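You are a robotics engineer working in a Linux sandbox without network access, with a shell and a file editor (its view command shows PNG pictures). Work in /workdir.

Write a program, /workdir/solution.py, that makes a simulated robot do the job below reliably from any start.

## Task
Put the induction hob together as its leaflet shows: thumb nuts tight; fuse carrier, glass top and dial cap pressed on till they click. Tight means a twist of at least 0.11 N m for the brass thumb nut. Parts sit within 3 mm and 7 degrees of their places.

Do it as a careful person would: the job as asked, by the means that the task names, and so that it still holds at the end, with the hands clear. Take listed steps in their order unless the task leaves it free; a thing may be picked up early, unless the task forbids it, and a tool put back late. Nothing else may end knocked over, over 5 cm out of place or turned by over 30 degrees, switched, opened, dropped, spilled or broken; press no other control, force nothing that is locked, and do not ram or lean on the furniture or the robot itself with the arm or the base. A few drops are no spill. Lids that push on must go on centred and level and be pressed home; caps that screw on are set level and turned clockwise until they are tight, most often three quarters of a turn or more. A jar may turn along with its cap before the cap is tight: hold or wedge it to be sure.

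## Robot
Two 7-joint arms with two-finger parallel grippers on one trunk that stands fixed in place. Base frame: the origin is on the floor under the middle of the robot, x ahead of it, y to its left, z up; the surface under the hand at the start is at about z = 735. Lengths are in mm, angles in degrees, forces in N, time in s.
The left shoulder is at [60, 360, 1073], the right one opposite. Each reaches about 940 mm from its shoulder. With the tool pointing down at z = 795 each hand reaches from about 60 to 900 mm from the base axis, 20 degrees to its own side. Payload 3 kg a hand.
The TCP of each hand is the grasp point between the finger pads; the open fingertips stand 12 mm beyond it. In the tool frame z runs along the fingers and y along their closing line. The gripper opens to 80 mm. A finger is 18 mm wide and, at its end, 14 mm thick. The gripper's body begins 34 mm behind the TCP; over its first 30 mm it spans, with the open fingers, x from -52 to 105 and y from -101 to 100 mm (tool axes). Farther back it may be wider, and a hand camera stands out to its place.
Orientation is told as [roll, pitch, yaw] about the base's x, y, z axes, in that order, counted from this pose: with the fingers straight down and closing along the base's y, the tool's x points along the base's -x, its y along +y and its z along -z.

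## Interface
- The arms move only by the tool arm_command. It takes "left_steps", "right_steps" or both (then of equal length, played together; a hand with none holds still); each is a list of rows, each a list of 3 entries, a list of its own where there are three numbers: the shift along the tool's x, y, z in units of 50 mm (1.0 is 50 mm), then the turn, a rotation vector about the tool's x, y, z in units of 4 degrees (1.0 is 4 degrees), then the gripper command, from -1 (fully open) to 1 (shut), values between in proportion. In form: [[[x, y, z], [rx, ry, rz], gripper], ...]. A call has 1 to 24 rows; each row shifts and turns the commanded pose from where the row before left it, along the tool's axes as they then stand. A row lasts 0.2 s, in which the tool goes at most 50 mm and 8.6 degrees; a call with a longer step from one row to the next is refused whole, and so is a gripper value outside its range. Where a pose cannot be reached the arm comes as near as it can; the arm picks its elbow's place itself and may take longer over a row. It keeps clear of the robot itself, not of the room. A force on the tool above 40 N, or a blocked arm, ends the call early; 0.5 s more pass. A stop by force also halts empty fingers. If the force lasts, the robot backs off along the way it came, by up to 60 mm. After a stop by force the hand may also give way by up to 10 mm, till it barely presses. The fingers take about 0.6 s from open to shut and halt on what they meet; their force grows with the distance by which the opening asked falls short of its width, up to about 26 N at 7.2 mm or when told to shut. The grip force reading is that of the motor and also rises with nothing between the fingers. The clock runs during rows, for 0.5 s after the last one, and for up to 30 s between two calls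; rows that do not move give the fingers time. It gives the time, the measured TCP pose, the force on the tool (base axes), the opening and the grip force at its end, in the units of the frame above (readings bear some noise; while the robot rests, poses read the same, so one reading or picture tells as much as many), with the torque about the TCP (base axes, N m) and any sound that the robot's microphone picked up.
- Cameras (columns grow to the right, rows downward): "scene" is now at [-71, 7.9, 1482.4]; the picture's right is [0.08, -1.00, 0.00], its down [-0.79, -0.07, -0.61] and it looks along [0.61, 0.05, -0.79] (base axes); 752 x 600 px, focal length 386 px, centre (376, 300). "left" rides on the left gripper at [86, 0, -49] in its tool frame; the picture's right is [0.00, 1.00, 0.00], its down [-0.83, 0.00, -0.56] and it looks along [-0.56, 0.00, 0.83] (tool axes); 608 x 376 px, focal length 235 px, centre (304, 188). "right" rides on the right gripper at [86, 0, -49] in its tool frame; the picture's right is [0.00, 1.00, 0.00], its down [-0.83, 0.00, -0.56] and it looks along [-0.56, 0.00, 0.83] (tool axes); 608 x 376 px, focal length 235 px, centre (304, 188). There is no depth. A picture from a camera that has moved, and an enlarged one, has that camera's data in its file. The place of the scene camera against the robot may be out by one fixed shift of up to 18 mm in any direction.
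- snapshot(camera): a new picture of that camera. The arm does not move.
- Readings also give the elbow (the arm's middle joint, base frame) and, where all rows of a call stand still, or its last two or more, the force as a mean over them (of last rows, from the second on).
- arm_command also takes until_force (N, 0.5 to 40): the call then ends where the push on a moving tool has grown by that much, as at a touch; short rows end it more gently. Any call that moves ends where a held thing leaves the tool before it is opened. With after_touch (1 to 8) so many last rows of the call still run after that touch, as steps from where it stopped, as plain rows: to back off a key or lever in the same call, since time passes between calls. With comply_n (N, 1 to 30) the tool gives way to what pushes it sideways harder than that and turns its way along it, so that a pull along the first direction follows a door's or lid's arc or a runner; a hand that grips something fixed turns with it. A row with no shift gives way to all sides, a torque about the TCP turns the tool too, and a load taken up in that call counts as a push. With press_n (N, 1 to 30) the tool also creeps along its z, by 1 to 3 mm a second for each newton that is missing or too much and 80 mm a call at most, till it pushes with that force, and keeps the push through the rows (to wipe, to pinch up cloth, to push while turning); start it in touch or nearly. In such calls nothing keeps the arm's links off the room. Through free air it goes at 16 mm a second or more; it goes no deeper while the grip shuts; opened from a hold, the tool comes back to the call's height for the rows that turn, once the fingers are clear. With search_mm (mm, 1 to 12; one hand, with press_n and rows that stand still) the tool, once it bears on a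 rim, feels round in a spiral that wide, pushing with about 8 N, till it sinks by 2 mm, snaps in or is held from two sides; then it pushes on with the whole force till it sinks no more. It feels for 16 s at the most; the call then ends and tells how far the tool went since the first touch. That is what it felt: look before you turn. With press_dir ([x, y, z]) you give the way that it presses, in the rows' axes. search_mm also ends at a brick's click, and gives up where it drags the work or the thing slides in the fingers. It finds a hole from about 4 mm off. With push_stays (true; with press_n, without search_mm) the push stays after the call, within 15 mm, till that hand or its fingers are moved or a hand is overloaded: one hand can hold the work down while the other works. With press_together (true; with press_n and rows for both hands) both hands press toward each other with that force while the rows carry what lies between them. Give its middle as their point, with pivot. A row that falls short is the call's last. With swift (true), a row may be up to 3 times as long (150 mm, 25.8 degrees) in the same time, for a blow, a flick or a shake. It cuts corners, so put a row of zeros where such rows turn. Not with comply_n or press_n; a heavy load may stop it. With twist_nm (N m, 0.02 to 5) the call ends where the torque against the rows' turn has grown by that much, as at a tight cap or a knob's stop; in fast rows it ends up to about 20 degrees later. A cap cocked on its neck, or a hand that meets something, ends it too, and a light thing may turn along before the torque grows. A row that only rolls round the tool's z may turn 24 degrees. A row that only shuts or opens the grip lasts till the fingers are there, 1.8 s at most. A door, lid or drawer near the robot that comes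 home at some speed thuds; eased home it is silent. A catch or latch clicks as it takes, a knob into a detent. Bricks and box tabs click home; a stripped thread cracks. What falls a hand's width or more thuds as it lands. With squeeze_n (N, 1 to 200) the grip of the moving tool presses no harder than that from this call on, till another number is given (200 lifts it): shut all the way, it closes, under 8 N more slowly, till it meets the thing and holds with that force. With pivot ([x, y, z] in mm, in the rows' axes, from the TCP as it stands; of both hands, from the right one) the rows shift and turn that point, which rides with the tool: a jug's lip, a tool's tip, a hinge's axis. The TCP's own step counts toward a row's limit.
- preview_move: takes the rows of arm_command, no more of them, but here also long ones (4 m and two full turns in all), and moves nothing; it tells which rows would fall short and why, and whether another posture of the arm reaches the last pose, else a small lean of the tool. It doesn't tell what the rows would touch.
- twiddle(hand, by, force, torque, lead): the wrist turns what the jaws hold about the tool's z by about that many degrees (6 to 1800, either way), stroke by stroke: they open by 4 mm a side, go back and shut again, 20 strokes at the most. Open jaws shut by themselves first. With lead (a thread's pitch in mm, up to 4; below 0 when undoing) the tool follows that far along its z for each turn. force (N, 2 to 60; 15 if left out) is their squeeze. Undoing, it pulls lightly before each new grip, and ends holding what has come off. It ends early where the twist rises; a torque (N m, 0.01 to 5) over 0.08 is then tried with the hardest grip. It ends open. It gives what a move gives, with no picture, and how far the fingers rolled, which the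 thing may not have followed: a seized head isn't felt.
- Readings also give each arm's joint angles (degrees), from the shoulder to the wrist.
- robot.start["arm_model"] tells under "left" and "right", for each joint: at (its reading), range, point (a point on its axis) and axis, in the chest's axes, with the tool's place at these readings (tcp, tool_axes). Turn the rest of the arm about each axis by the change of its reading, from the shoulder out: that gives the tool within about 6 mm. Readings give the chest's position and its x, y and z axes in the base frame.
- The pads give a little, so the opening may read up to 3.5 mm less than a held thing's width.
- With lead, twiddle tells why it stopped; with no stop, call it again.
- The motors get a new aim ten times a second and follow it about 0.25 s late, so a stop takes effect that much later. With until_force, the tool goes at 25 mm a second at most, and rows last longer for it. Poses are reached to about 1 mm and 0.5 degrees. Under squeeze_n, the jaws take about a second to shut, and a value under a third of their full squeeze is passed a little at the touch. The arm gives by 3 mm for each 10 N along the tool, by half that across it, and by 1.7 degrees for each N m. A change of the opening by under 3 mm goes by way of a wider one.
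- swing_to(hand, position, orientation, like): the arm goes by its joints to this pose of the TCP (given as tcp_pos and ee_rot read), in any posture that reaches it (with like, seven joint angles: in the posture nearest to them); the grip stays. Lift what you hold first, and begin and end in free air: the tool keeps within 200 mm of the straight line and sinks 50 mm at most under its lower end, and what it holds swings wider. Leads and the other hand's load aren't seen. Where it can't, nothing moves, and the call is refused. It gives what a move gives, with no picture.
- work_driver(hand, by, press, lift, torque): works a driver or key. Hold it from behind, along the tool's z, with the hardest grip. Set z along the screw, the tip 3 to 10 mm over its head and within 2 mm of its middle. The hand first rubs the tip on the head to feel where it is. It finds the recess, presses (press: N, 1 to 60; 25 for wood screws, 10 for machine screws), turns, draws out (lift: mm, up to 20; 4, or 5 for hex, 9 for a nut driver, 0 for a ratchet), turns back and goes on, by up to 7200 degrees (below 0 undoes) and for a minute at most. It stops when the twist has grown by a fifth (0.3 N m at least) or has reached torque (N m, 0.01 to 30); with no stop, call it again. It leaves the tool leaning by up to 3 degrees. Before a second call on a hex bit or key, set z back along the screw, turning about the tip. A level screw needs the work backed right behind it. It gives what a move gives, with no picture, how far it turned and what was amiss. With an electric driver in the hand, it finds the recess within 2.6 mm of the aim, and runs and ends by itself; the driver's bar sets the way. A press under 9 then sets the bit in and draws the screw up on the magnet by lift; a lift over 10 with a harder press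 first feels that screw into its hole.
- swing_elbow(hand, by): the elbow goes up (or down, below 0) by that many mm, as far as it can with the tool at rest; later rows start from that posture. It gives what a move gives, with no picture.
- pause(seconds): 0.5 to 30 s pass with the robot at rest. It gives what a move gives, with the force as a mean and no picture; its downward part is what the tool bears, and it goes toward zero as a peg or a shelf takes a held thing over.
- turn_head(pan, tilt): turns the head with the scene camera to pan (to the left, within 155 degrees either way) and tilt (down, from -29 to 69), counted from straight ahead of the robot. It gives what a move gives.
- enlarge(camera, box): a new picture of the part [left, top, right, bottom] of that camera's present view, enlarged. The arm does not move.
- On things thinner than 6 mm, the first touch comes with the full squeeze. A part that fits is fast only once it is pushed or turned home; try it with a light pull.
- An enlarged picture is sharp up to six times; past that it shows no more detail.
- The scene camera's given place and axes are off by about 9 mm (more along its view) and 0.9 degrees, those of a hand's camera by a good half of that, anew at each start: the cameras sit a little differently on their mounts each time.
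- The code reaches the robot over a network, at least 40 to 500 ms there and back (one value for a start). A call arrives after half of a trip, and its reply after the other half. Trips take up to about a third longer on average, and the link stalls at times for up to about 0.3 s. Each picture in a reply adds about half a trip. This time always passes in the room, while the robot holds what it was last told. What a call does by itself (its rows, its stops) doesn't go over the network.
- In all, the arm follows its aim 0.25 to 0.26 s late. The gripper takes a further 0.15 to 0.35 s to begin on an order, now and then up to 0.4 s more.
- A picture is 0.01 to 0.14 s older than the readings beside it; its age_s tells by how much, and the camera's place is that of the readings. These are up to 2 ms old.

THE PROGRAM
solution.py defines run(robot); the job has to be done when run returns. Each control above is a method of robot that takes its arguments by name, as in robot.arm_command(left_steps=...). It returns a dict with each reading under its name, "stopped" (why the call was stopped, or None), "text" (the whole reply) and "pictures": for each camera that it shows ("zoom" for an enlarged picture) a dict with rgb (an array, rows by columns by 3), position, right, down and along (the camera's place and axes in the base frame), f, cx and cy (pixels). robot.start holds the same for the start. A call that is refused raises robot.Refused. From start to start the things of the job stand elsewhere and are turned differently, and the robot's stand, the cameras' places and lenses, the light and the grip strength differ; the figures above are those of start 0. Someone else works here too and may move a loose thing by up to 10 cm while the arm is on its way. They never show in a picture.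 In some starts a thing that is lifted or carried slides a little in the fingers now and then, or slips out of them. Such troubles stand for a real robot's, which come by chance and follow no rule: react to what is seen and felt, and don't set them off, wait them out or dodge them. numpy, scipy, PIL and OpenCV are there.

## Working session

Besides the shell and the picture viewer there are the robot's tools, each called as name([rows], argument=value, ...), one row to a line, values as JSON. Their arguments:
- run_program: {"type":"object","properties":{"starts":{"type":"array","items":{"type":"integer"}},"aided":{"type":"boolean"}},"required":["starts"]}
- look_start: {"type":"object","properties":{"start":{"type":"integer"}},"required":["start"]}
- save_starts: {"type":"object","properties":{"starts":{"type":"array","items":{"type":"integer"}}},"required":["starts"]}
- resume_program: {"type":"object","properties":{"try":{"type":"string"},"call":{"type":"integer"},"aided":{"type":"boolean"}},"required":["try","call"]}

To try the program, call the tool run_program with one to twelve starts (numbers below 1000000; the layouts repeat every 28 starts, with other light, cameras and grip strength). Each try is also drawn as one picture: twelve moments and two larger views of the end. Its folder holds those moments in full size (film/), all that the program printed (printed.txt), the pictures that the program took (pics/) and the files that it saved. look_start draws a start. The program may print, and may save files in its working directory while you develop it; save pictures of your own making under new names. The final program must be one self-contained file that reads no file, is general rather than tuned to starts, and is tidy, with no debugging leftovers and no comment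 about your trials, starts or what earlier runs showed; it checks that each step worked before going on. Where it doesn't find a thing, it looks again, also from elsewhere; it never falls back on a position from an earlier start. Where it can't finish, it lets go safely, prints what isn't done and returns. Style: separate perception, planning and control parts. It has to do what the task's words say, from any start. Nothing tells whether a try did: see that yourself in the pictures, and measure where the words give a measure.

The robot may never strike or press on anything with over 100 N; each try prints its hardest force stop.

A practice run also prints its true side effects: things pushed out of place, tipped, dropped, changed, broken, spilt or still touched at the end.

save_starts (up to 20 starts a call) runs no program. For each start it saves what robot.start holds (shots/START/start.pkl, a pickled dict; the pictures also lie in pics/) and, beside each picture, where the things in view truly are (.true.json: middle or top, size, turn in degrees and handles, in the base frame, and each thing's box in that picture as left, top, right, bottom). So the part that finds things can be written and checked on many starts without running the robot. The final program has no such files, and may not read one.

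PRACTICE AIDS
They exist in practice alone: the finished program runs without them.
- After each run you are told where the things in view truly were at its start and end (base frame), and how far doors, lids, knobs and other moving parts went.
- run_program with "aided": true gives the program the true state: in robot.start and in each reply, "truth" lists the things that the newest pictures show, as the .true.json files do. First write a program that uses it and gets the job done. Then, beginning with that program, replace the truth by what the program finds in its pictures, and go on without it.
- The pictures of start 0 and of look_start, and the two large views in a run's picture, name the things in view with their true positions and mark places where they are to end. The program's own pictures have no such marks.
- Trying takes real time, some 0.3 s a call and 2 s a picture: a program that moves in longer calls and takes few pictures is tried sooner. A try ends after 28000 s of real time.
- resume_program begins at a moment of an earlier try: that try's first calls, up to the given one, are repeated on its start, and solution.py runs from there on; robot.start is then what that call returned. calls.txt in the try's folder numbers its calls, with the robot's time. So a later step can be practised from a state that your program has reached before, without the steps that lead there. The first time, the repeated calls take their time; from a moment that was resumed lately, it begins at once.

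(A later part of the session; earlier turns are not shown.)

```bash
cd /workdir; cat src/k_hand.py src/n_pair.py; cat dev/harness.py dev/t6.py dev/rp.py dev/core.py
```

```text
# ======================================================================================
# Control: one hand's moves, grips and pictures
# ======================================================================================

class Trouble(Exception):
    """A step did not go as planned."""


class Lost(Trouble):
    """A thing is not where it was thought to be; it is to be looked for near a pose."""

    def __init__(self, body, near=None):
        super().__init__(f"the {body.kind} is not where it was")
        self.body, self.near = body, apply(body.pose if near is None else near, body.shape.centre)


class Link:
    """Passes calls to the robot, and keeps its newest readings and the sounds that it heard."""

    def __init__(self, robot):
        self.robot, self.readings, self.sounds = robot, robot.start, []

    def call(self, name, **arguments):
        try:
            reply = getattr(self.robot, name)(**arguments)
        except self.robot.Refused as refusal:
            raise Trouble(f"{name} was refused: {refusal}") from refusal
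        if "left_tcp_pos" in reply:
            self.readings = reply
        self.sounds += [line for line in reply["text"].splitlines() if line.startswith("heard")]
        return reply

    def clicked(self):
        return any("click" in sound or "snap" in sound for sound in self.sounds)


def fell_short(reply):
    return "out of reach" in reply["text"]


def halted(reply):
    return bool(reply["stopped"]) or "leant on" in reply["text"]


class Hand:
    def __init__(self, link, side):
        self.link, self.side = link, side
        start = link.robot.start
        self.reach = Reach(side, start["arm_model"][side], start["chest position"])
        self.mount, self.biases = Mount(), []  # how far the tool's reading lies from where each picture puts the tool
        self.asked = 80.0
        self.load = self.grip = self.hold = None  # the body held, the grip on it, and its pose in the tool's frame
        self.borne = 1.0  # how well the last pictures bore that pose out

    def reading(self, name):
        return np.array(self.link.readings[f"{self.side}_{name}"], float)

    @property
    def tool(self):
        rotation = Rotation.from_euler("xyz", self.reading("ee_rot"), degrees=True).as_matrix()
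        return pose_of(self.reading("tcp_pos"), rotation @ TOOL_DOWN)

    @property
    def wound(self):
        """Whether the upper arm has twisted round into a posture from which little can be reached."""
        return abs(self.reading("joint angles")[2]) > 90

    @property
    def opening(self):
        return float(self.reading("gripper_width"))

    def height_over(self, goal):
        """How far the load is above a pose."""
        return (self.tool @ self.hold - goal)[2, 3]

    def spans(self, width):
        """Whether the shut fingers have something of that width between them."""
        return max(0.6, width - 4.5) < self.opening < width + 3

    def row(self, shift=(0, 0, 0), rotvec=(0, 0, 0)):
        return [[float(v) / 50 for v in shift], [float(np.degrees(v)) / 4 for v in rotvec], 1 - self.asked / 40]

    def rows(self, path, step=48.0, count=1):
        """Rows that lead from the present pose through the path; count is the least number for each leg."""
        rows, last = [], self.tool
        for goal in path:
            pieces = max(distance(last, goal) / step, angle_between(last, goal) / min(8.4, step / 2))
            pieces, start = max(count, int(np.ceil(pieces))), last
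            for share in np.arange(1, pieces + 1) / pieces:
                pose = blend(start, goal, share)
                change = inverse(last) @ pose
                rows.append(self.row(change[:3, 3], to_rotvec(change[:3, :3])))
                last = pose
        return rows

    def play(self, rows, **options):
        """Plays the rows, up to the first call that ends early, and gives the last reply."""
        for first in range(0, len(rows), 24):
            reply = self.link.call("arm_command", **{f"{self.side}_steps": rows[first:first + 24]}, **options)
            self.check_load()
            if halted(reply) or fell_short(reply):
                break
        return reply

    def check_load(self):
        if self.load and self.opening < max(0.6, self.grip.handle.width / 4):
            body, self.load = self.load, None
            raise Lost(body, self.tool @ self.hold)

    def fail(self, goal, why):
        """Gives a goal up; it is not planned for again, unless an empty arm only has to be unwound."""
        if self.load or not self.wound:
            self.reach.barred.append(goal)
        raise Trouble(f"the {self.side} hand {why}")

    def move(self, *path, step=48.0):
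        """Moves through free air."""
        reply = self.play(self.rows(path, step))
        if halted(reply) or (fell_short(reply) and distance(self.tool, path[-1]) > 2):
            self.fail(path[-1], "does not get to its goal")

    def feel(self, goal, step, force):
        """Moves till it meets that force; whether it did."""
        reply = self.play(self.rows([goal], step), until_force=force)
        if "leant on" in reply["text"] or (fell_short(reply) and distance(self.tool, goal) > 2):
            self.fail(goal, "does not get to its goal")
        return bool(reply["stopped"])

    def push(self, force, **options):
        """Presses straight down with that force."""
        down = self.tool[:3, :3].T @ -UP
        return self.play([self.row()] * 6, press_n=force, press_dir=down.tolist(), **options)

    def jaws(self, opening, **options):
        self.asked = float(np.clip(opening, 0, 80))
        self.play([self.row()], **options)

    def descend(self, goal, fine=0.3):
        """Comes down on the goal in steps, each of which corrects the last, and ends in line with it."""
        for height in (9, 3, 1.2, 0.5, 0):
            aim = raised(goal, height)
            if self.tool[2, 3] > aim[2, 3] or height == 0:
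                here = raised(self.tool, aim[2, 3] - self.tool[2, 3])
                self.move(blend(here, aim, 0.7 if distance(here, aim) < 1 else 1.0), step=20)
                if height < 2 and np.linalg.norm((self.tool - goal)[:2, 3]) < fine and angle_between(self.tool, goal) < fine:
                    return

    def rise(self, height, step=48.0):
        """Goes straight up, as far as the arm can."""
        self.play(self.rows([raised(self.tool, height)], step))

    def travel(self, goal, relief, points=None, level=False):
        """Goes to the goal over everything in between; points are those of the load, in the tool's frame."""
        own = [hand_points(round(opening))[::2] for opening in (self.opening, self.asked)]
        points = np.vstack(own if points is None else [*own, points])
        route = plan_route(self.reach, self.tool, self.reading("joint angles"), goal, points, relief, level)
        if route is None or (level and not route[2]):
            self.fail(goal, "finds no way to its goal")
        path, posture, smooth = route
        step, over = 30.0 if self.load else 48.0, path[max(0, len(path) - 2)]
        if halted(self.play(self.rows(path[:-1] or path if smooth else path[:1], step))):
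            self.fail(goal, "was stopped on its way")
        if distance(self.tool, over) > 12 or angle_between(self.tool, over) > 4:
            self.reach.barred.append(goal)
            if level:
                raise Trouble(f"the {self.side} arm can't keep its load level")
            self.swing(over, posture, relief)
            self.reach.barred.pop()
        if distance(self.tool, goal) > 4 or angle_between(self.tool, goal) > 2:
            self.move(goal, step=step)

    def swing(self, goal, posture, relief):
        """Goes by the joints, high above the table, where rows can't follow."""
        high = relief.table.z + 370
        over = raised(goal, max(0.0, high - goal[2, 3]))
        self.rise(max(0.0, high - self.tool[2, 3]))
        angles = Rotation.from_matrix(over[:3, :3] @ TOOL_DOWN).as_euler("xyz", degrees=True)
        self.link.call("swing_to", hand=self.side, position=over[:3, 3].tolist(), orientation=angles.tolist(),
                       like=(self.reach.solve(over) or posture).joints.tolist())
        self.check_load()

    def picture(self, data):
        picture, back = Picture(data, self.mount), inverse(CAMERA_IN_TOOL)
        self.biases.append((self.tool - picture.stated @ back)[:3, 3])
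        picture.stated = shifted(picture.stated, np.median(self.biases, axis=0))
        picture.screens = [Body("hand", picture.stated @ back, hand_shape(round(self.opening)))]
        return picture

    def snapshot(self):
        return self.picture(self.link.call("snapshot", camera=self.side)["pictures"][self.side])

    def enlarge(self, whole, points, most=5.0):
        """An enlarged picture of the part of the whole view that holds the points."""
        size = np.array(whole.rgb.shape[1::-1])
        pixels = np.clip(whole.project(points), 0, size)
        extent = np.ceil(size * np.clip(((np.ptp(pixels, axis=0) + 4) / size).max(), 1 / most, 1))
        corner = np.clip(np.round((pixels.min(0) + pixels.max(0) - extent) / 2), 0, size - extent)
        box_ = [int(v) for v in (*corner, *(corner + extent))]
        return self.picture(self.link.call("enlarge", camera=self.side, box=box_)["pictures"]["zoom"])

    def pictures(self, points, margin=8.0):
        """The whole view and, if the points take up little of it, an enlarged picture of them."""
        whole = self.snapshot()
        points = np.vstack([points + margin * heading(angle) for angle in range(0, 360, 90)])
        extent = np.ptp(np.clip(whole.project(points), 0, whole.rgb.shape[1::-1]), axis=0)
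        small = 0 < (extent / whole.rgb.shape[1::-1]).max() < 0.7
        return [whole, self.enlarge(whole, points)] if small else [whole]


class Pair:
    """Both hands, carrying the glass or the base between them by two of its corners."""
    SQUEEZES = {"glass": 22.0, "base": 28.0}
    GIVE = 0.15  # mm for each newton

    def __init__(self, crew, finder):
        self.crew, self.scene, self.finder = crew, crew.scene, finder
        self.hands, self.link = crew.hands, crew.link
        self.body = self.grips = None

    @property
    def squeeze(self):
        left, right = self.hands
        line = unit((right.tool[:3, 3] - left.tool[:3, 3]) * (1, 1, 0))
        return float((right.reading("force") - left.reading("force")) @ line / 2)

    @property
    def gap(self):
        return distance(*(hand.tool for hand in self.hands))

    @property
    def push(self):
        """The downward push of both hands together; below zero while they bear a weight."""
        return float(sum(hand.reading("force")[2] for hand in self.hands))

    def move(self, goals, step=25.0, count=1, **options):
        count = max(count, *(len(hand.rows([goal], step)) for hand, goal in zip(self.hands, goals)))
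        rows = {f"{hand.side}_steps": hand.rows([goal], step, count) for hand, goal in zip(self.hands, goals)}
        return self.link.call("arm_command", **rows, **options)

    @staticmethod
    def spread(tools, by):
        line = unit((tools[1][:3, 3] - tools[0][:3, 3]) * (1, 1, 0))
        return shifted(tools[0], -by * line), shifted(tools[1], by * line)

    def pictures(self):
        return [hand.snapshot() for hand in self.hands]

    def take(self, body, goal):
        """Straddles two corners of a thing, so that it can be carried to the goal, and presses them together."""
        crew, self.body = self.crew, body
        plan = plan_cradles(crew.reaches, body.kind, [body.pose, goal], crew.relief(body))
        if plan is None:
            raise Trouble(f"the hands can't hold the {body.kind} on its way")
        for hand in self.hands:
            crew.park(hand)
        for hand, tool in zip(self.hands, self.spread([body.pose @ grip for grip in plan[1]], 6)):
            hand.asked = CRADLE_OPENING
            hand.travel(raised(tool, 70), crew.relief())
        self.finder.confirm(body, self.pictures())
        wide = self.spread([body.pose @ grip for grip in plan[1]], 6)
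        self.move([raised(tool, 32) for tool in wide])
        if self.move(wide, step=4, until_force=8)["stopped"]:
            raise Trouble(f"the fingers met something beside the {body.kind}")
        self.move([hand.tool for hand in self.hands], count=9, press_n=self.SQUEEZES[body.kind], press_together=True)
        self.grips = [inverse(body.pose) @ hand.tool for hand in self.hands]
        if self.squeeze < self.SQUEEZES[body.kind] / 2:
            raise Trouble(f"the hands did not close on the {body.kind}")

    def carry(self, pose, step=20.0):
        """Carries the load in a straight line, leg by leg; the gap between the hands is trimmed to keep the squeeze."""
        body, start = self.body, self.body.pose
        legs = int(max(distance(start, pose) / 40, angle_between(start, pose) / 8)) + 1
        for leg in range(1, legs + 1):
            self.scene.move(body, blend(start, pose, leg / legs))
            goals = [body.pose @ grip for grip in self.grips]
            gap = self.gap + 2 * self.GIVE * (self.squeeze - self.SQUEEZES[body.kind])
            reply = self.move(self.spread(goals, (gap - distance(*goals)) / 2), step)
            if self.squeeze < 5:
                raise Lost(body)
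            if halted(reply) or fell_short(reply):
                raise Trouble(f"the hands were stopped with the {body.kind}")

    def see_load(self, pictures):
        """Finds how the load sits between the hands."""
        if self.scene.refit(self.body, pictures, Belief((3, 3, 2, 1.5, 1.5, 1)), (4, 2, 1, 0.5)):
            self.grips = [inverse(self.body.pose) @ hand.tool for hand in self.hands]

    def bring(self, goal):
        """Lifts the load over what is in its way and holds it above the goal."""
        body, relief = self.body, self.crew.relief(self.body)
        under = np.vstack([body.shape.skin * (1, 1, 0)] + [apply(grip, hand_points(CRADLE_OPENING)[::3]) for grip in self.grips])
        way = [blend(body.pose, goal, share) for share in np.linspace(0, 1, 12)]
        height = max(pose[2, 3] - relief.headroom(apply(pose, under), 6) for pose in way) + 12
        height = max(height, body.pose[2, 3] + 12, goal[2, 3] + 12)
        self.carry(raised(body.pose, 10), 4)
        self.see_load(self.pictures())
        self.carry(raised(body.pose, height - body.pose[2, 3]), 10)
        self.carry(raised(goal, height - goal[2, 3]))

    def lower(self, goal, begin, force):
        """Lowers the load from that height over the goal till the hands push with that force, it clicks, or it is off them."""
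        self.link.sounds.clear()
        with contextlib.suppress(Trouble):
            for height in np.arange(begin, -8, -1.5):
                self.carry(raised(goal, height), 3)
                if self.push > force or self.link.clicked():
                    return

    def release(self):
        """Draws the hands apart till they are clear of the load, and up."""
< truncated lines 313-335 >
...ase and presses it home."""
        base = self.scene.first(seat.parent)
        self.take(body, seat.nearest(base.pose, body.pose))
        self.bring(base.pose @ seat.pose)
        for height in (seat.entry + 8, seat.entry + 2):
            self.carry(raised(base.pose @ seat.pose, height), 8)
            pictures = self.pictures()
            self.see_load(pictures)
            if not self.scene.refit(base, pictures, NUDGED):
                raise Lost(base)
        self.lower(base.pose @ seat.pose, seat.entry, 22)
        self.release()
        self.scene.refit(body, self.pictures(), Belief((2, 2, 4, 1.5, 1.5, 1)), (5, 2.5, 1, 0.5))

import json, time, traceback
NAMES={'hob base':'base','hob fan rotor':'rotor','hob fan bracket':'bracket','air guide':'guide','hob main board':'main board','hob heat sink':'sink','mains inlet':'inlet','vent grille':'grille','hob coil':'coil','green key board':'key board','display module':'display','red fuse carrier':'fuse','brass thumb nut':'nut','hob glass top':'glass','hob dial cap':'cap','heat sensor':'sensor','hob parts rack':'rack','glass rest':'rest'}
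def lines(o): return [l[:230] for l in o['text'].split('\n') if not l.startswith(('left_','right_','clock','chest','head','left joints','right joints','stopped','picture')) and l.strip()]
def show(pose): return ' '.join(f'{v:.1f}' for v in np.r_[pose[:3,3],Rotation.from_matrix(pose[:3,:3]).as_euler('xyz',degrees=True)])
class DEV: seen={}; rec=None; n=0; truth=[]; clock=0; log=None; t0=time.process_time(); trials=[]; crew=None; job=None
def log(*a):
    DEV.log=DEV.log or open('log.txt','w'); print(f'[{DEV.n} {DEV.clock:.0f}s]',*a,file=DEV.log,flush=True)
def record(name,k,o):
    DEV.rec=DEV.rec or open('replies.jsonl','w')
    r={a:b for a,b in o.items() if a not in('pictures','truth')}; r['pictures']={c:{a:b for a,b in p.items() if a!='rgb'} for c,p in o.get('pictures',{}).items()}; r['n']=DEV.n
    print(json.dumps([name,k,r],default=lambda v:np.asarray(v).tolist()),file=DEV.rec,flush=True)
_recognise=recognise
def recognise(wanted,*a,**k):
    r=_recognise(wanted,*a,**k); log('  recognise',wanted[0] if len(wanted)==1 else '',len(a[0]),'views:',', '.join(f'{b.kind} {m:.2f} @{b.centre[0]:.0f},{b.centre[1]:.0f}' for b,m in r.items())); return r
_call=Link.call
def _logged(self,name,**k):
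    DEV.n+=1
    if DEV.clock>2500: raise RuntimeError('TIME CAP')
    try: o=_call(self,name,**k)
    except Trouble as t: log('  refused',t); raise
    DEV.clock=o.get('clock',DEV.clock)
    if o.get('truth'):
        DEV.truth=o['truth']
        for t in o['truth']: DEV.seen[(t['name'],tuple(t['centre']))]=t
    record(name,k,o)
    if name not in('snapshot','enlarge'):
        opts={a:b for a,b in k.items() if 'steps' not in a and a not in('like','orientation','position','hand')}; L=[l for l in lines(o) if 'ran' not in l[:5]]
        sides=[s for s in('left','right') if s+'_steps' in k or k.get('hand')==s]; st=o['stopped'] or ''
        if 'changed by as much' in st: st='TOUCH'
        if opts or L or st or name!='arm_command' or len(sides)>1: log('  .',name[:5],*opts.items(),*[f"{s[0]} z {o[s+'_tcp_pos'][2]} F {o[s+'_force']} w {o[s+'_gripper_width']}" for s in sides],st[:230],*L,*([f"T {o[sides[0]+'_wrist_torque'][2]}"] if name=='twiddle' or 'twist_nm' in k else []))
    return o
Link.call=_logged
def overlay(pic,body,others):
    im=((pic.rgb[...,::-1]/255.)**.7*255).astype('uint8'); m=EdgeMatch(body,pic,others,1.0)
    if len(m.pixels):
        for q,o in zip(m.pixels,m.misses(.7)[1]>.14): cv2.circle(im,(int(q[0]*16),int(q[1]*16)),10,(255,255,0) if o else (255,0,255),-1,cv2.LINE_AA,4)
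    return im
_trial=Scene.trial
def _logtrial(self,body,pose,pictures,*a,**k):
    r=_trial(self,body,pose,pictures,*a,**k); DEV.trials.append((r,pictures)); return r
Scene.trial=_logtrial
def _fitlog(tag,scene,body,pose,extra):
    if not DEV.trials: return
    pictures=DEV.trials[0][1]; ims=[overlay(p,Body(body.kind,pose),[b for b in scene.bodies if b is not body]) for p in pictures[-2:]]
    cv2.imwrite(f'f{DEV.n:04d}_{body.kind[:5].replace(" ","")}.jpg',np.hstack([cv2.resize(i,(608,376)) for i in ims]),[1,80])
    T=[r[0] for r,_ in DEV.trials]; log('  '+tag,body.kind,'/'.join(f'{v:.2f}' for v in T) if len(T)<5 else f'{T[0]:.2f}/{T[1]:.2f}/..{len(T)}../{max(T):.2f}',extra); DEV.trials=[]
_refit=Scene.refit
def _logrefit(self,body,pictures,*a,**k):
    before=body.pose; DEV.trials=[]; ok=_refit(self,body,pictures,*a,**k); pose=body.pose if ok else max(DEV.trials,key=lambda t:t[0][0])[0][1]
    _fitlog('fit' if ok else 'FIT-FAIL',self,body,pose,'d '+show(inverse(before)@pose)); return ok
Scene.refit=_logrefit
_see=Handler.see_load
def _logsee(self,hand,*a):
    before=hand.hold; DEV.trials=[]; body=hand.load
    try: return _see(self,hand,*a)
    finally: _fitlog('held',self.scene,body,body.pose,'d '+show(pose_of((hand.hold-before)[:3,3],hand.hold[:3,:3]@before[:3,:3].T))+f' w {hand.opening}')
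Handler.see_load=_logsee
def traced(cls,name,before=None,after=None):
    f=getattr(cls,name); static=isinstance(cls.__dict__[name],staticmethod)
    def g(*a,**k):
        if before: log(name,before(*a))
        r=f(*a,**k)
        if after: log(name,'->',after(r,*a))
        return r
    setattr(cls,name,staticmethod(g) if static else g)
traced(Handler,'grasp',lambda s,h,b,g,o:f'{b.kind} {h.side} lean {g.lean} skew {g.skew} handle {g.handle.width} open {o:.0f} {truth_vs(b)}')
traced(Handler,'set_down',lambda s,h,g:f'{h.load.kind} {show(g)}')
traced(Handler,'lower',None,lambda r,s,h,seat,goal:f'{r} {h.height_over(goal):.1f} of {seat.entry} xy {np.round((h.tool@h.hold-goal)[:2,3],1)}')
traced(Handler,'resists',None,lambda r,h,g:f'{r} z {h.tool[2,3]:.1f}')
traced(Handler,'set_upright',lambda s,b:f'{b.kind} {show(b.pose)}')
traced(Pair,'take',lambda s,b,g:f'PAIR {b.kind} {show(b.pose)} to {show(g)}')
traced(Handler,'error',None,lambda r,s,b,seat,*h:f'{b.kind} {r[0]:.1f} mm {r[1]:.1f} deg {truth_vs(b)}')
traced(Handler,'press',lambda s,b,f,*a:f'{b.kind} {f}')
traced(Finder,'find_again',lambda s,b,n:f'{b.kind} {n.round()}',lambda r,s,b,n:f'{show(b.pose)} {truth_vs(b)}')
_init=Trouble.__init__
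def _loginit(self,*a):
    _init(self,*a); log('TROUBLE',*a,'@',' '.join(f'{f.name}:{f.lineno}' for f in traceback.extract_stack()[-7:-1] if f.name not in('g','__init__')))
Trouble.__init__=_loginit
def truth_vs(body):
    T=[t for t in DEV.truth if NAMES.get(t['name'])==body.kind]
    if not T: return ''
    t=min(T,key=lambda t:np.linalg.norm(np.subtract(t['centre'],body.centre))); return f"vs truth {np.round(body.centre-t['centre'],1)} yaw {wrap(yaw_of(body.pose)-t['yaw'],SYMMETRY.get(body.kind,360) or 1):.1f} tilt {t['tilt']}"
def save_state(crew,name,job=None):
    sc=crew.scene; json.dump(dict(n=DEV.n,table=[sc.table.pose.tolist(),sc.table.half.tolist()],bodies=[(b.kind,b.pose.tolist(),sc.bodies.index(sc.parents[b]) if b in sc.parents else None) for b in sc.bodies],truth=list(DEV.seen.values()),
      parts=[(LEAFLET.index(s),sc.bodies.index(b)) for s,b in job.parts.items()] if job else [],start={k:crew.link.robot.start[k] for k in('arm_model','chest position')},
      hands=[(h.mount.offset.tolist(),np.median(h.biases,axis=0).tolist(),h.asked,h.mount.table) for h in crew.hands]),open(f's_{name}.json','w'),default=lambda v:np.asarray(v).tolist()); log('STATE',name)
def load_state(robot,path):
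    d=json.load(open(path)); crew=Crew.__new__(Crew); robot.start.update(d['start']) if 'arm_model' not in robot.start else None
    crew.link=Link(robot); crew.hands=[Hand(crew.link,s) for s in('left','right')]; crew.reaches=[h.reach for h in crew.hands]; crew._relief=None,None
    crew.scene=sc=Scene(Table(*map(np.array,d['table']))); sc.bodies=[Body(k,np.array(p)) for k,p,_ in d['bodies']]
    sc.parents={b:sc.bodies[r[2]] for b,r in zip(sc.bodies,d['bodies']) if r[2] is not None}; crew.surveyed=True; DEV.n=d['n']
    for h,(m,b,a,t) in zip(crew.hands,d['hands']): h.mount.offset,h.biases,h.asked,h.mount.table=np.array(m),[np.array(b)]*30,a,None if t is None else np.array(t,np.float32)
    job=Job(crew); job.parts={LEAFLET[s]:sc.bodies[b] for s,b in d['parts']}; return crew,job

traced(Job,'shift_glass',lambda s,x:f'{x}')
traced(Job,'clear_away',lambda s,b:f'{b.kind} {apply(inverse(s.rest.pose),b.centre).round()}')
traced(Job,'clear_round_glass',None,lambda r,s:(save_state(s.crew,'clear',s),s.scene.missing())[1])
traced(Job,'raise_base',None,lambda r,s:save_state(s.crew,'base',s))
traced(Job,'lower_base',None,lambda r,s:save_state(s.crew,'stand',s))
traced(Job,'close',None,lambda r,s,seat:save_state(s.crew,'glass',s))
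traced(Job,'mount',None,lambda r,s,seat:save_state(s.crew,f'{LEAFLET.index(seat):02d}{seat.kind[:4]}',s))
def run(robot):
    crew=Crew(robot); record('start',{},robot.start)
    try:
        Survey(crew).run(); sc=crew.scene; save_state(crew,'survey')
        log('missing',sc.missing(),'table',sc.table.z,sc.first('base').pose[2,3],[show(h.mount.offset) for h in crew.hands],'cpu',time.process_time()-DEV.t0)
        job=Job(crew); job.TRIES=3; skip=set(); und=job.undone; job.undone=lambda:[s for s in und() if s not in skip]
        while True:
            try: job.run(); break
            except Trouble:
                step=job.next_step(); log('GIVE UP',step[0].__name__,step[1:] and step[1].kind); job.back_off(); job.empty_hands()
                if step[0]==job.mount: skip.add(step[1])
                elif step[0]==job.clear_round_glass and job.shifts: job.shifts=[]
                else: break
        for h in crew.hands: crew.park(h)
        log('END undone',[s.kind for s in und()])
    except Exception: log(traceback.format_exc()[-900:])
    log('cpu',time.process_time()-DEV.t0)
exec(open('/workdir/dev/core.py').read())
def records(run):
    files=sorted(glob.glob(f'/workdir/runs/{run}/pics/*.png'),key=lambda f:int(os.path.basename(f).split('_')[0])); first=[f for f in files if os.path.basename(f).startswith('000_')]; files=[f for f in files if f not in first]; out=[]
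    for line in open(f'/workdir/runs/{run}/replies.jsonl'):
        try: name,k,r=json.loads(line)
        except Exception: break
        for c,p in r['pictures'].items():
            if name=='start': p['file']=f'/workdir/runs/{run}/pics/000_{c}.png'
            elif files: p['file']=files.pop(0)
        out.append((name,k,r))
    return out
def withrgb(p): return dict(p,rgb=cv2.imread(p['file'])[...,::-1].copy())
class Run:
    def __init__(self,run,state='s_survey.json'):
        self.R=records(run); self.start=self.R[0][2]; self.mounts={c:Mount() for c in('left','right','scene')}; self.shots=[]; rd=self.start; f=f'/workdir/runs/{run}/{state}'
        for n,(name,k,r) in enumerate(self.R):
            n=r.get('n',n)
            if 'left_tcp_pos' in r: rd=r
            if name in('snapshot','enlarge') and 'file' in list(r['pictures'].values())[0]: self.shots.append((n,name,k['camera'],list(r['pictures'].values())[0],rd))
        if os.path.exists(f):
            self.state=d=json.load(open(f)); self.scene=sc=Scene(Table(*map(np.array,d['table']))); sc.bodies=[Body(k,np.array(p)) for k,p,_ in d['bodies']]
            sc.parents={b:sc.bodies[r[2]] for b,r in zip(sc.bodies,d['bodies']) if r[2] is not None}
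            for c,h in zip(('left','right'),d['hands']): self.mounts[c].offset=np.array(h[0]); self.mounts[c].bias=np.array(h[1])*(int(run[:3])>23)
            self.truth=d['truth']
        self.reaches=[Reach(s,self.start['arm_model'][s],self.start['chest position']) for s in('left','right')] if 'arm_model' in self.start else None
    def pic(self,n):
        _,name,c,p,rd=next(s for s in self.shots if s[0]==n); q=Picture(withrgb(p),self.mounts[c]); q.n=n; q.cam=c; q.stated=shifted(q.stated,getattr(self.mounts[c],'bias',0*UP))
        if c!='scene': q.screens=[Body('hand',q.stated@inverse(CAMERA_IN_TOOL),hand_shape(round(rd[c+'_gripper_width'])))]
        return q
    def snaps(self): return [s[0] for s in self.shots if s[1]=='snapshot']
    def zooms(self): return [s[0] for s in self.shots if s[1]=='enlarge']
    def true(self,kind): return [t for t in self.truth if NAMES.get(t['name'])==kind]
def draw(pic,bodies,others=None):
    im=gam(pic.rgb[...,::-1],.7).copy()
    for b in bodies:
        m=EdgeMatch(b,pic,bodies if others is None else others,1.0)
        if len(m.pixels):
            for q,o in zip(m.pixels,m.misses(.7)[1]>.14): cv2.circle(im,(int(q[0]*16),int(q[1]*16)),9,(255,255,0) if o else (255,0,255),-1,cv2.LINE_AA,4)
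    cv2.putText(im,str(getattr(pic,'n','')),(4,16),0,.55,(0,255,255),1); return im
import glob,json,os,sys,time,pickle
for _f in sorted(glob.glob('/workdir/src/*.py')): exec(compile(open(_f).read(),_f,'exec'))
np.set_printoptions(suppress=True,linewidth=170,precision=2)
NAMES={'hob base':'base','hob fan rotor':'rotor','hob fan bracket':'bracket','air guide':'guide','hob main board':'main board','hob heat sink':'sink','mains inlet':'inlet','vent grille':'grille','hob coil':'coil','green key board':'key board','display module':'display','red fuse carrier':'fuse','brass thumb nut':'nut','hob glass top':'glass','hob dial cap':'cap','heat sensor':'sensor','hob parts rack':'rack','glass rest':'rest'}
def loadpic(n,mounts,cam=None):
    p=json.load(open(n+'.json')); p['rgb']=cv2.imread(n+'.png')[...,::-1].copy()
    q=Picture(p,mounts[cam or p['cam']]); q.meta=p; q.name=n; return q
def gam(im,g=0.65): return ((im/255.)**g*255).astype('uint8')
def grid(ims,n):
    ims=list(ims)
    while len(ims)%n: ims.append(ims[0]*0)
    return np.vstack([np.hstack(ims[i:i+n]) for i in range(0,len(ims),n)])
def overlay(pic,bodies,size=480,rad=None,others=(),centre=None):
    b=bodies[0]; c=b.centre if centre is None else np.array(centre); rad=rad or b.shape.radius*1.08
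    u=pic.project(c); r=rad*pic.focal/apply(inverse(pic.pose),c)[2]; s=size/2/r
    M=np.array([[s,0,size/2-s*u[0]],[0,s,size/2-s*u[1]]])
    im=gam(cv2.warpAffine(pic.rgb[...,::-1],M,(size,size),flags=cv2.INTER_CUBIC))
    for b in bodies:
        m=EdgeMatch(b,pic,list(others)+list(bodies),1.0); ok=m.misses(.7)[1]>.14
        for q,o in zip(m.pixels@M[:,:2].T+M[:,2],ok): cv2.circle(im,(int(q[0]*16),int(q[1]*16)),12,(255,255,0) if o else (255,0,255),-1,cv2.LINE_AA,4)
    return im
def show(pose): return np.r_[pose[:3,3],Rotation.from_matrix(pose[:3,:3]).as_euler('xyz',degrees=True)].round(2)
def loadsurvey(folder):
    d=json.load(open(folder+'/survey.json')); mounts={c:Mount() for c in ('left','right','scene')}; out=[]
    for e in d['log']:
        S=np.array(e['stated']); m=np.array(e['middle'])+.5
        p=Picture(dict(rgb=cv2.imread(f"{folder}/{e['name']}.png")[...,::-1],position=S[:3,3],right=S[:3,0],down=S[:3,1],along=S[:3,2],f=e['f'],cx=m[0],cy=m[1]),mounts[e['cam']],[Body('hand',np.array(e['tool']),hand_shape(round(e['opening'])))] if e['tool'] else [])
        p.tag,p.cam,p.name=e['tag'],e['cam'],e['name']; out.append(p)
    return out,d['truth'],mounts
```

```bash
cd /workdir; sed -n 95,125p src/n_pair.py; cat src/f_reach.py; cat lg.sh v.sh
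```

```text
        self.link.sounds.clear()
        with contextlib.suppress(Trouble):
            for height in np.arange(begin, -8, -1.5):
                self.carry(raised(goal, height), 3)
                if self.push > force or self.link.clicked():
                    return

    def release(self):
        """Draws the hands apart till they are clear of the load, and up."""
        wanted = self.gap + 12 * bool(self.grips)
        self.grips = None
        for _ in range(5):
            if self.gap < wanted - 1:
                self.move(self.spread([hand.tool for hand in self.hands], min(8.0, (wanted - self.gap) / 2 + 1)), step=4)
        for height, step in ((25, 8), (45, 25)):
            above = [raised(hand.tool, height) for hand in self.hands]
            if self.move(above, step)["stopped"]:
                self.move(above, step)

    def lay(self, body, goal):
        """Takes the glass or the base to another place."""
        self.take(body, goal)
        self.bring(goal)
        self.carry(raised(goal, 12), 10)
        self.see_load(self.pictures())
        self.lower(goal, 3, -2)
        self.release()
        self.scene.move(body, goal)
        self.finder.confirm(body, self.pictures())

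    def put_on(self, body, seat):

# ======================================================================================
# Planning: what the arms reach and what the hands would touch
# ======================================================================================

CAMERA_IN_TOOL = pose_of((86, 0, -49), turn("y", -34.2) @ turn("z", 90))


@dataclass
class Posture:
    """An arm's joint angles for one pose of its tool, and how far they are from being strained."""
    joints: np.ndarray
    elbow: np.ndarray
    wrist: np.ndarray
    slack: float
    strain: float


class Reach:
    """Inverse kinematics of one arm, for postures with the elbow up."""
    UPPER, FORE, OFFSET, WRIST_SIDE, WRIST_BACK = 316.0, 384.0, 82.5, 88.0, 207.0

    def __init__(self, side, model, chest):
        self.sign = 1 if side == "right" else -1
        self.shoulder = np.add(chest, model["point"][0])
        self.limits = np.array(model["range"], float)
        self.barred = []  # poses that the arm has turned out not to reach

    def span(self, point):
        return float(np.linalg.norm((np.asarray(point) - self.shoulder)[:2]))

    def polar(self, tool, joints):
        """A pose as span, bearing, height, lean and twist: the terms in which the arm moves smoothly."""
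        outward = bearing(tool[:3, 3] - self.shoulder)
        lean = lean_of(tool)
        about = outward - self.sign * joints[6]
        twist = about + wrap(yaw_of(lean.T @ tool[:3, :3] @ TOOL_DOWN) - about)
        tip = turn("z", -outward) @ to_rotvec(lean)
        return np.array([self.span(tool[:3, 3]), outward, tool[2, 3], tip[0], tip[1], twist])

    def from_polar(self, polar):
        span, outward, z, *tip, twist = polar
        lean = from_rotvec(turn("z", outward) @ [*tip, 0])
        return pose_of((*(self.shoulder + span * heading(outward))[:2], z), lean @ turn("z", twist) @ TOOL_DOWN)

    def arc(self, start, start_joints, goal, goal_joints, level=False):
        """Poses round the shoulder, turning the way that the last joint allows; if level, a load does not tip."""
        a, b = self.polar(start, start_joints), self.polar(goal, goal_joints)
        count = int(max(distance(start, goal) / 42, (abs(b[5] - a[5]) + np.degrees(np.linalg.norm((b - a)[3:5]))) / 8))
        shares = np.linspace(0, 1, count + 2)[1:]
        poses = [self.from_polar(a + share * (b - a)) for share in shares]
        if level:
            twist = b[5] - a[5] + wrap(yaw_of(goal[:3, :3] @ start[:3, :3].T) - b[5] + a[5])
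            poses = [pose_of(pose[:3, 3], turn("z", share * twist) @ start[:3, :3]) for pose, share in zip(poses, shares)]
        return poses

    def solve(self, tool):
        """The least strained posture that reaches the pose, or None."""
        def dot(a, b):
            return (a * b).sum(-1)

        def swept(a, b, axis):
            return np.degrees(np.arctan2(dot(np.cross(a, b), axis), dot(a, b)))

        x, y, z = tool[:3, :3].T
        outward = tool[:3, 3] - self.shoulder
        roll = np.degrees(np.arctan2(outward @ y, -outward @ x)) + np.tile(np.arange(-120, 121, 6.0), 2)
        side = -np.outer(np.cos(np.radians(roll)), x) + np.outer(np.sin(np.radians(roll)), y)
        wrist = tool[:3, 3] - self.WRIST_BACK * z - self.WRIST_SIDE * side
        length = np.linalg.norm(self.shoulder - wrist, axis=1)
        home = (self.shoulder - wrist) / length[:, None]
        upper, fore = np.hypot(self.UPPER, self.OFFSET), np.hypot(self.FORE, self.OFFSET)
        kink_upper, kink_fore = np.arctan2(self.OFFSET, self.UPPER), np.arctan2(self.OFFSET, self.FORE)
        at_wrist = np.arccos(np.clip((length ** 2 + fore ** 2 - upper ** 2) / (2 * length * fore), -1, 1))
        at_elbow = np.arccos(np.clip((upper ** 2 + fore ** 2 - length ** 2) / (2 * upper * fore), -1, 1))
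        share = np.cos(at_wrist + kink_fore) / np.maximum(np.hypot(dot(home, side), home @ z), 1e-6)
        branch = np.repeat([1, -1], len(roll) // 2)
        bend = np.arctan2(-home @ z, -dot(home, side)) + branch * np.arccos(np.clip(share, -1, 1))
        back = -np.cos(bend)[:, None] * side - np.sin(bend)[:, None] * z
        hinge = unit(np.cross(home, back))
        elbow = wrist + fore * (np.cos(at_wrist)[:, None] * home + np.sin(at_wrist)[:, None] * np.cross(hinge, home))
        chord = unit(elbow - self.shoulder)
        arm = np.cos(kink_upper) * chord - np.sin(kink_upper) * np.cross(hinge, chord)
        ahead = np.where(dot(arm[:, :2], -home[:, :2]) >= 0, 1.0, -1.0)
        pan = np.arctan2(ahead * arm[:, 1], ahead * arm[:, 0])
        pitch_axis = np.stack([-np.sin(pan), np.cos(pan), 0 * pan], 1)
        joints = np.stack([
            self.sign * np.degrees(pan), ahead * np.degrees(np.arccos(arm[:, 2])),
            self.sign * swept(pitch_axis, hinge, arm), np.degrees(np.pi - at_elbow + kink_upper + kink_fore),
            self.sign * swept(hinge, np.cross(side, z), -back), wrap(90 - np.degrees(bend) - 70) + 70,
            wrap(self.sign * roll - self.limits[6].mean()) + self.limits[6].mean()], 1)
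        slack = np.minimum(joints - self.limits[:, 0], self.limits[:, 1] - joints).min(1)
        slack = np.minimum(slack, upper + fore - length)
        lifted = unit(elbow - wrist - dot(elbow - wrist, home)[:, None] * home)[:, 2]
        level = np.linalg.norm(home[:, :2], axis=1)
        swivel = np.degrees(np.arccos(np.clip(lifted / np.maximum(level, 0.3), -1, 1)))
        good = (np.abs(share) <= 1) & (slack > 0) & (swivel < 55) & (np.abs(joints[:, 4]) < 100)
        if not good.any():
            return None
        strain = np.where(good, swivel / 60 + np.abs(joints[:, 4]) / 200 + 3 * np.exp(-slack / 8), np.inf)
        best = strain.argmin()
        return Posture(joints[best], elbow[best], wrist[best], float(slack[best]), float(strain[best]))


def lean_of(tool):
    """The least rotation that takes a tool pointing straight down to this tool's direction."""
    axis = np.cross(-UP, tool[:3, 2])
    return from_rotvec(unit(axis) * np.arctan2(np.linalg.norm(axis), -tool[2, 2]))

#!/bin/sh
# usage: lg.sh RUN [from-call [to-call]] : only the lines of a log that tell of something unusual
grep -E "missing \[|END|upright|TROUBLE|GIVE|lower -> False|lower -> True.*xy \[ *-?[2-9]|FIT-FAIL|find_again|^[^(]*press |Error|cpu|File|thud|crack${X:+|$X}" /workdir/runs/$1/log.txt | awk -v a=${2:-0} -v b=${3:-99999} '{n=substr($1,2)+0; if(n>=a&&n<=b||$1!~/^\[/)print}' | sed -E 's/ vs truth / T/; s/ tilt 0$//; s/ [0-9]+s\]/]/; s/(<module>|run):[0-9]+ //g; s/([a-z]):[0-9]+/\1/g' | cut -c1-${W:-125}
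#!/bin/sh
# usage: v.sh RUN from to : compact view of a log's stretch
awk -v a=$2 -v b=$3 '{n=substr($1,2)+0} n>=a && n<=b' runs/$1/log.txt | sed -E "s/stops so far[^N]*N//; s/ [0-9]+s\]/]/; s/\('press_dir'[^)]*\)//; s/\('([a-z_]+)', ([^)]*)\)/\1=\2/g; s/  \. arm_c/./; s/ vs truth / T/; s/ tilt 0$//; s/ +/ /g; s/([a-z]):[0-9]+/\1/g" | grep -vE "${N:-zzzz}" | cut -c1-${W:-140}
```

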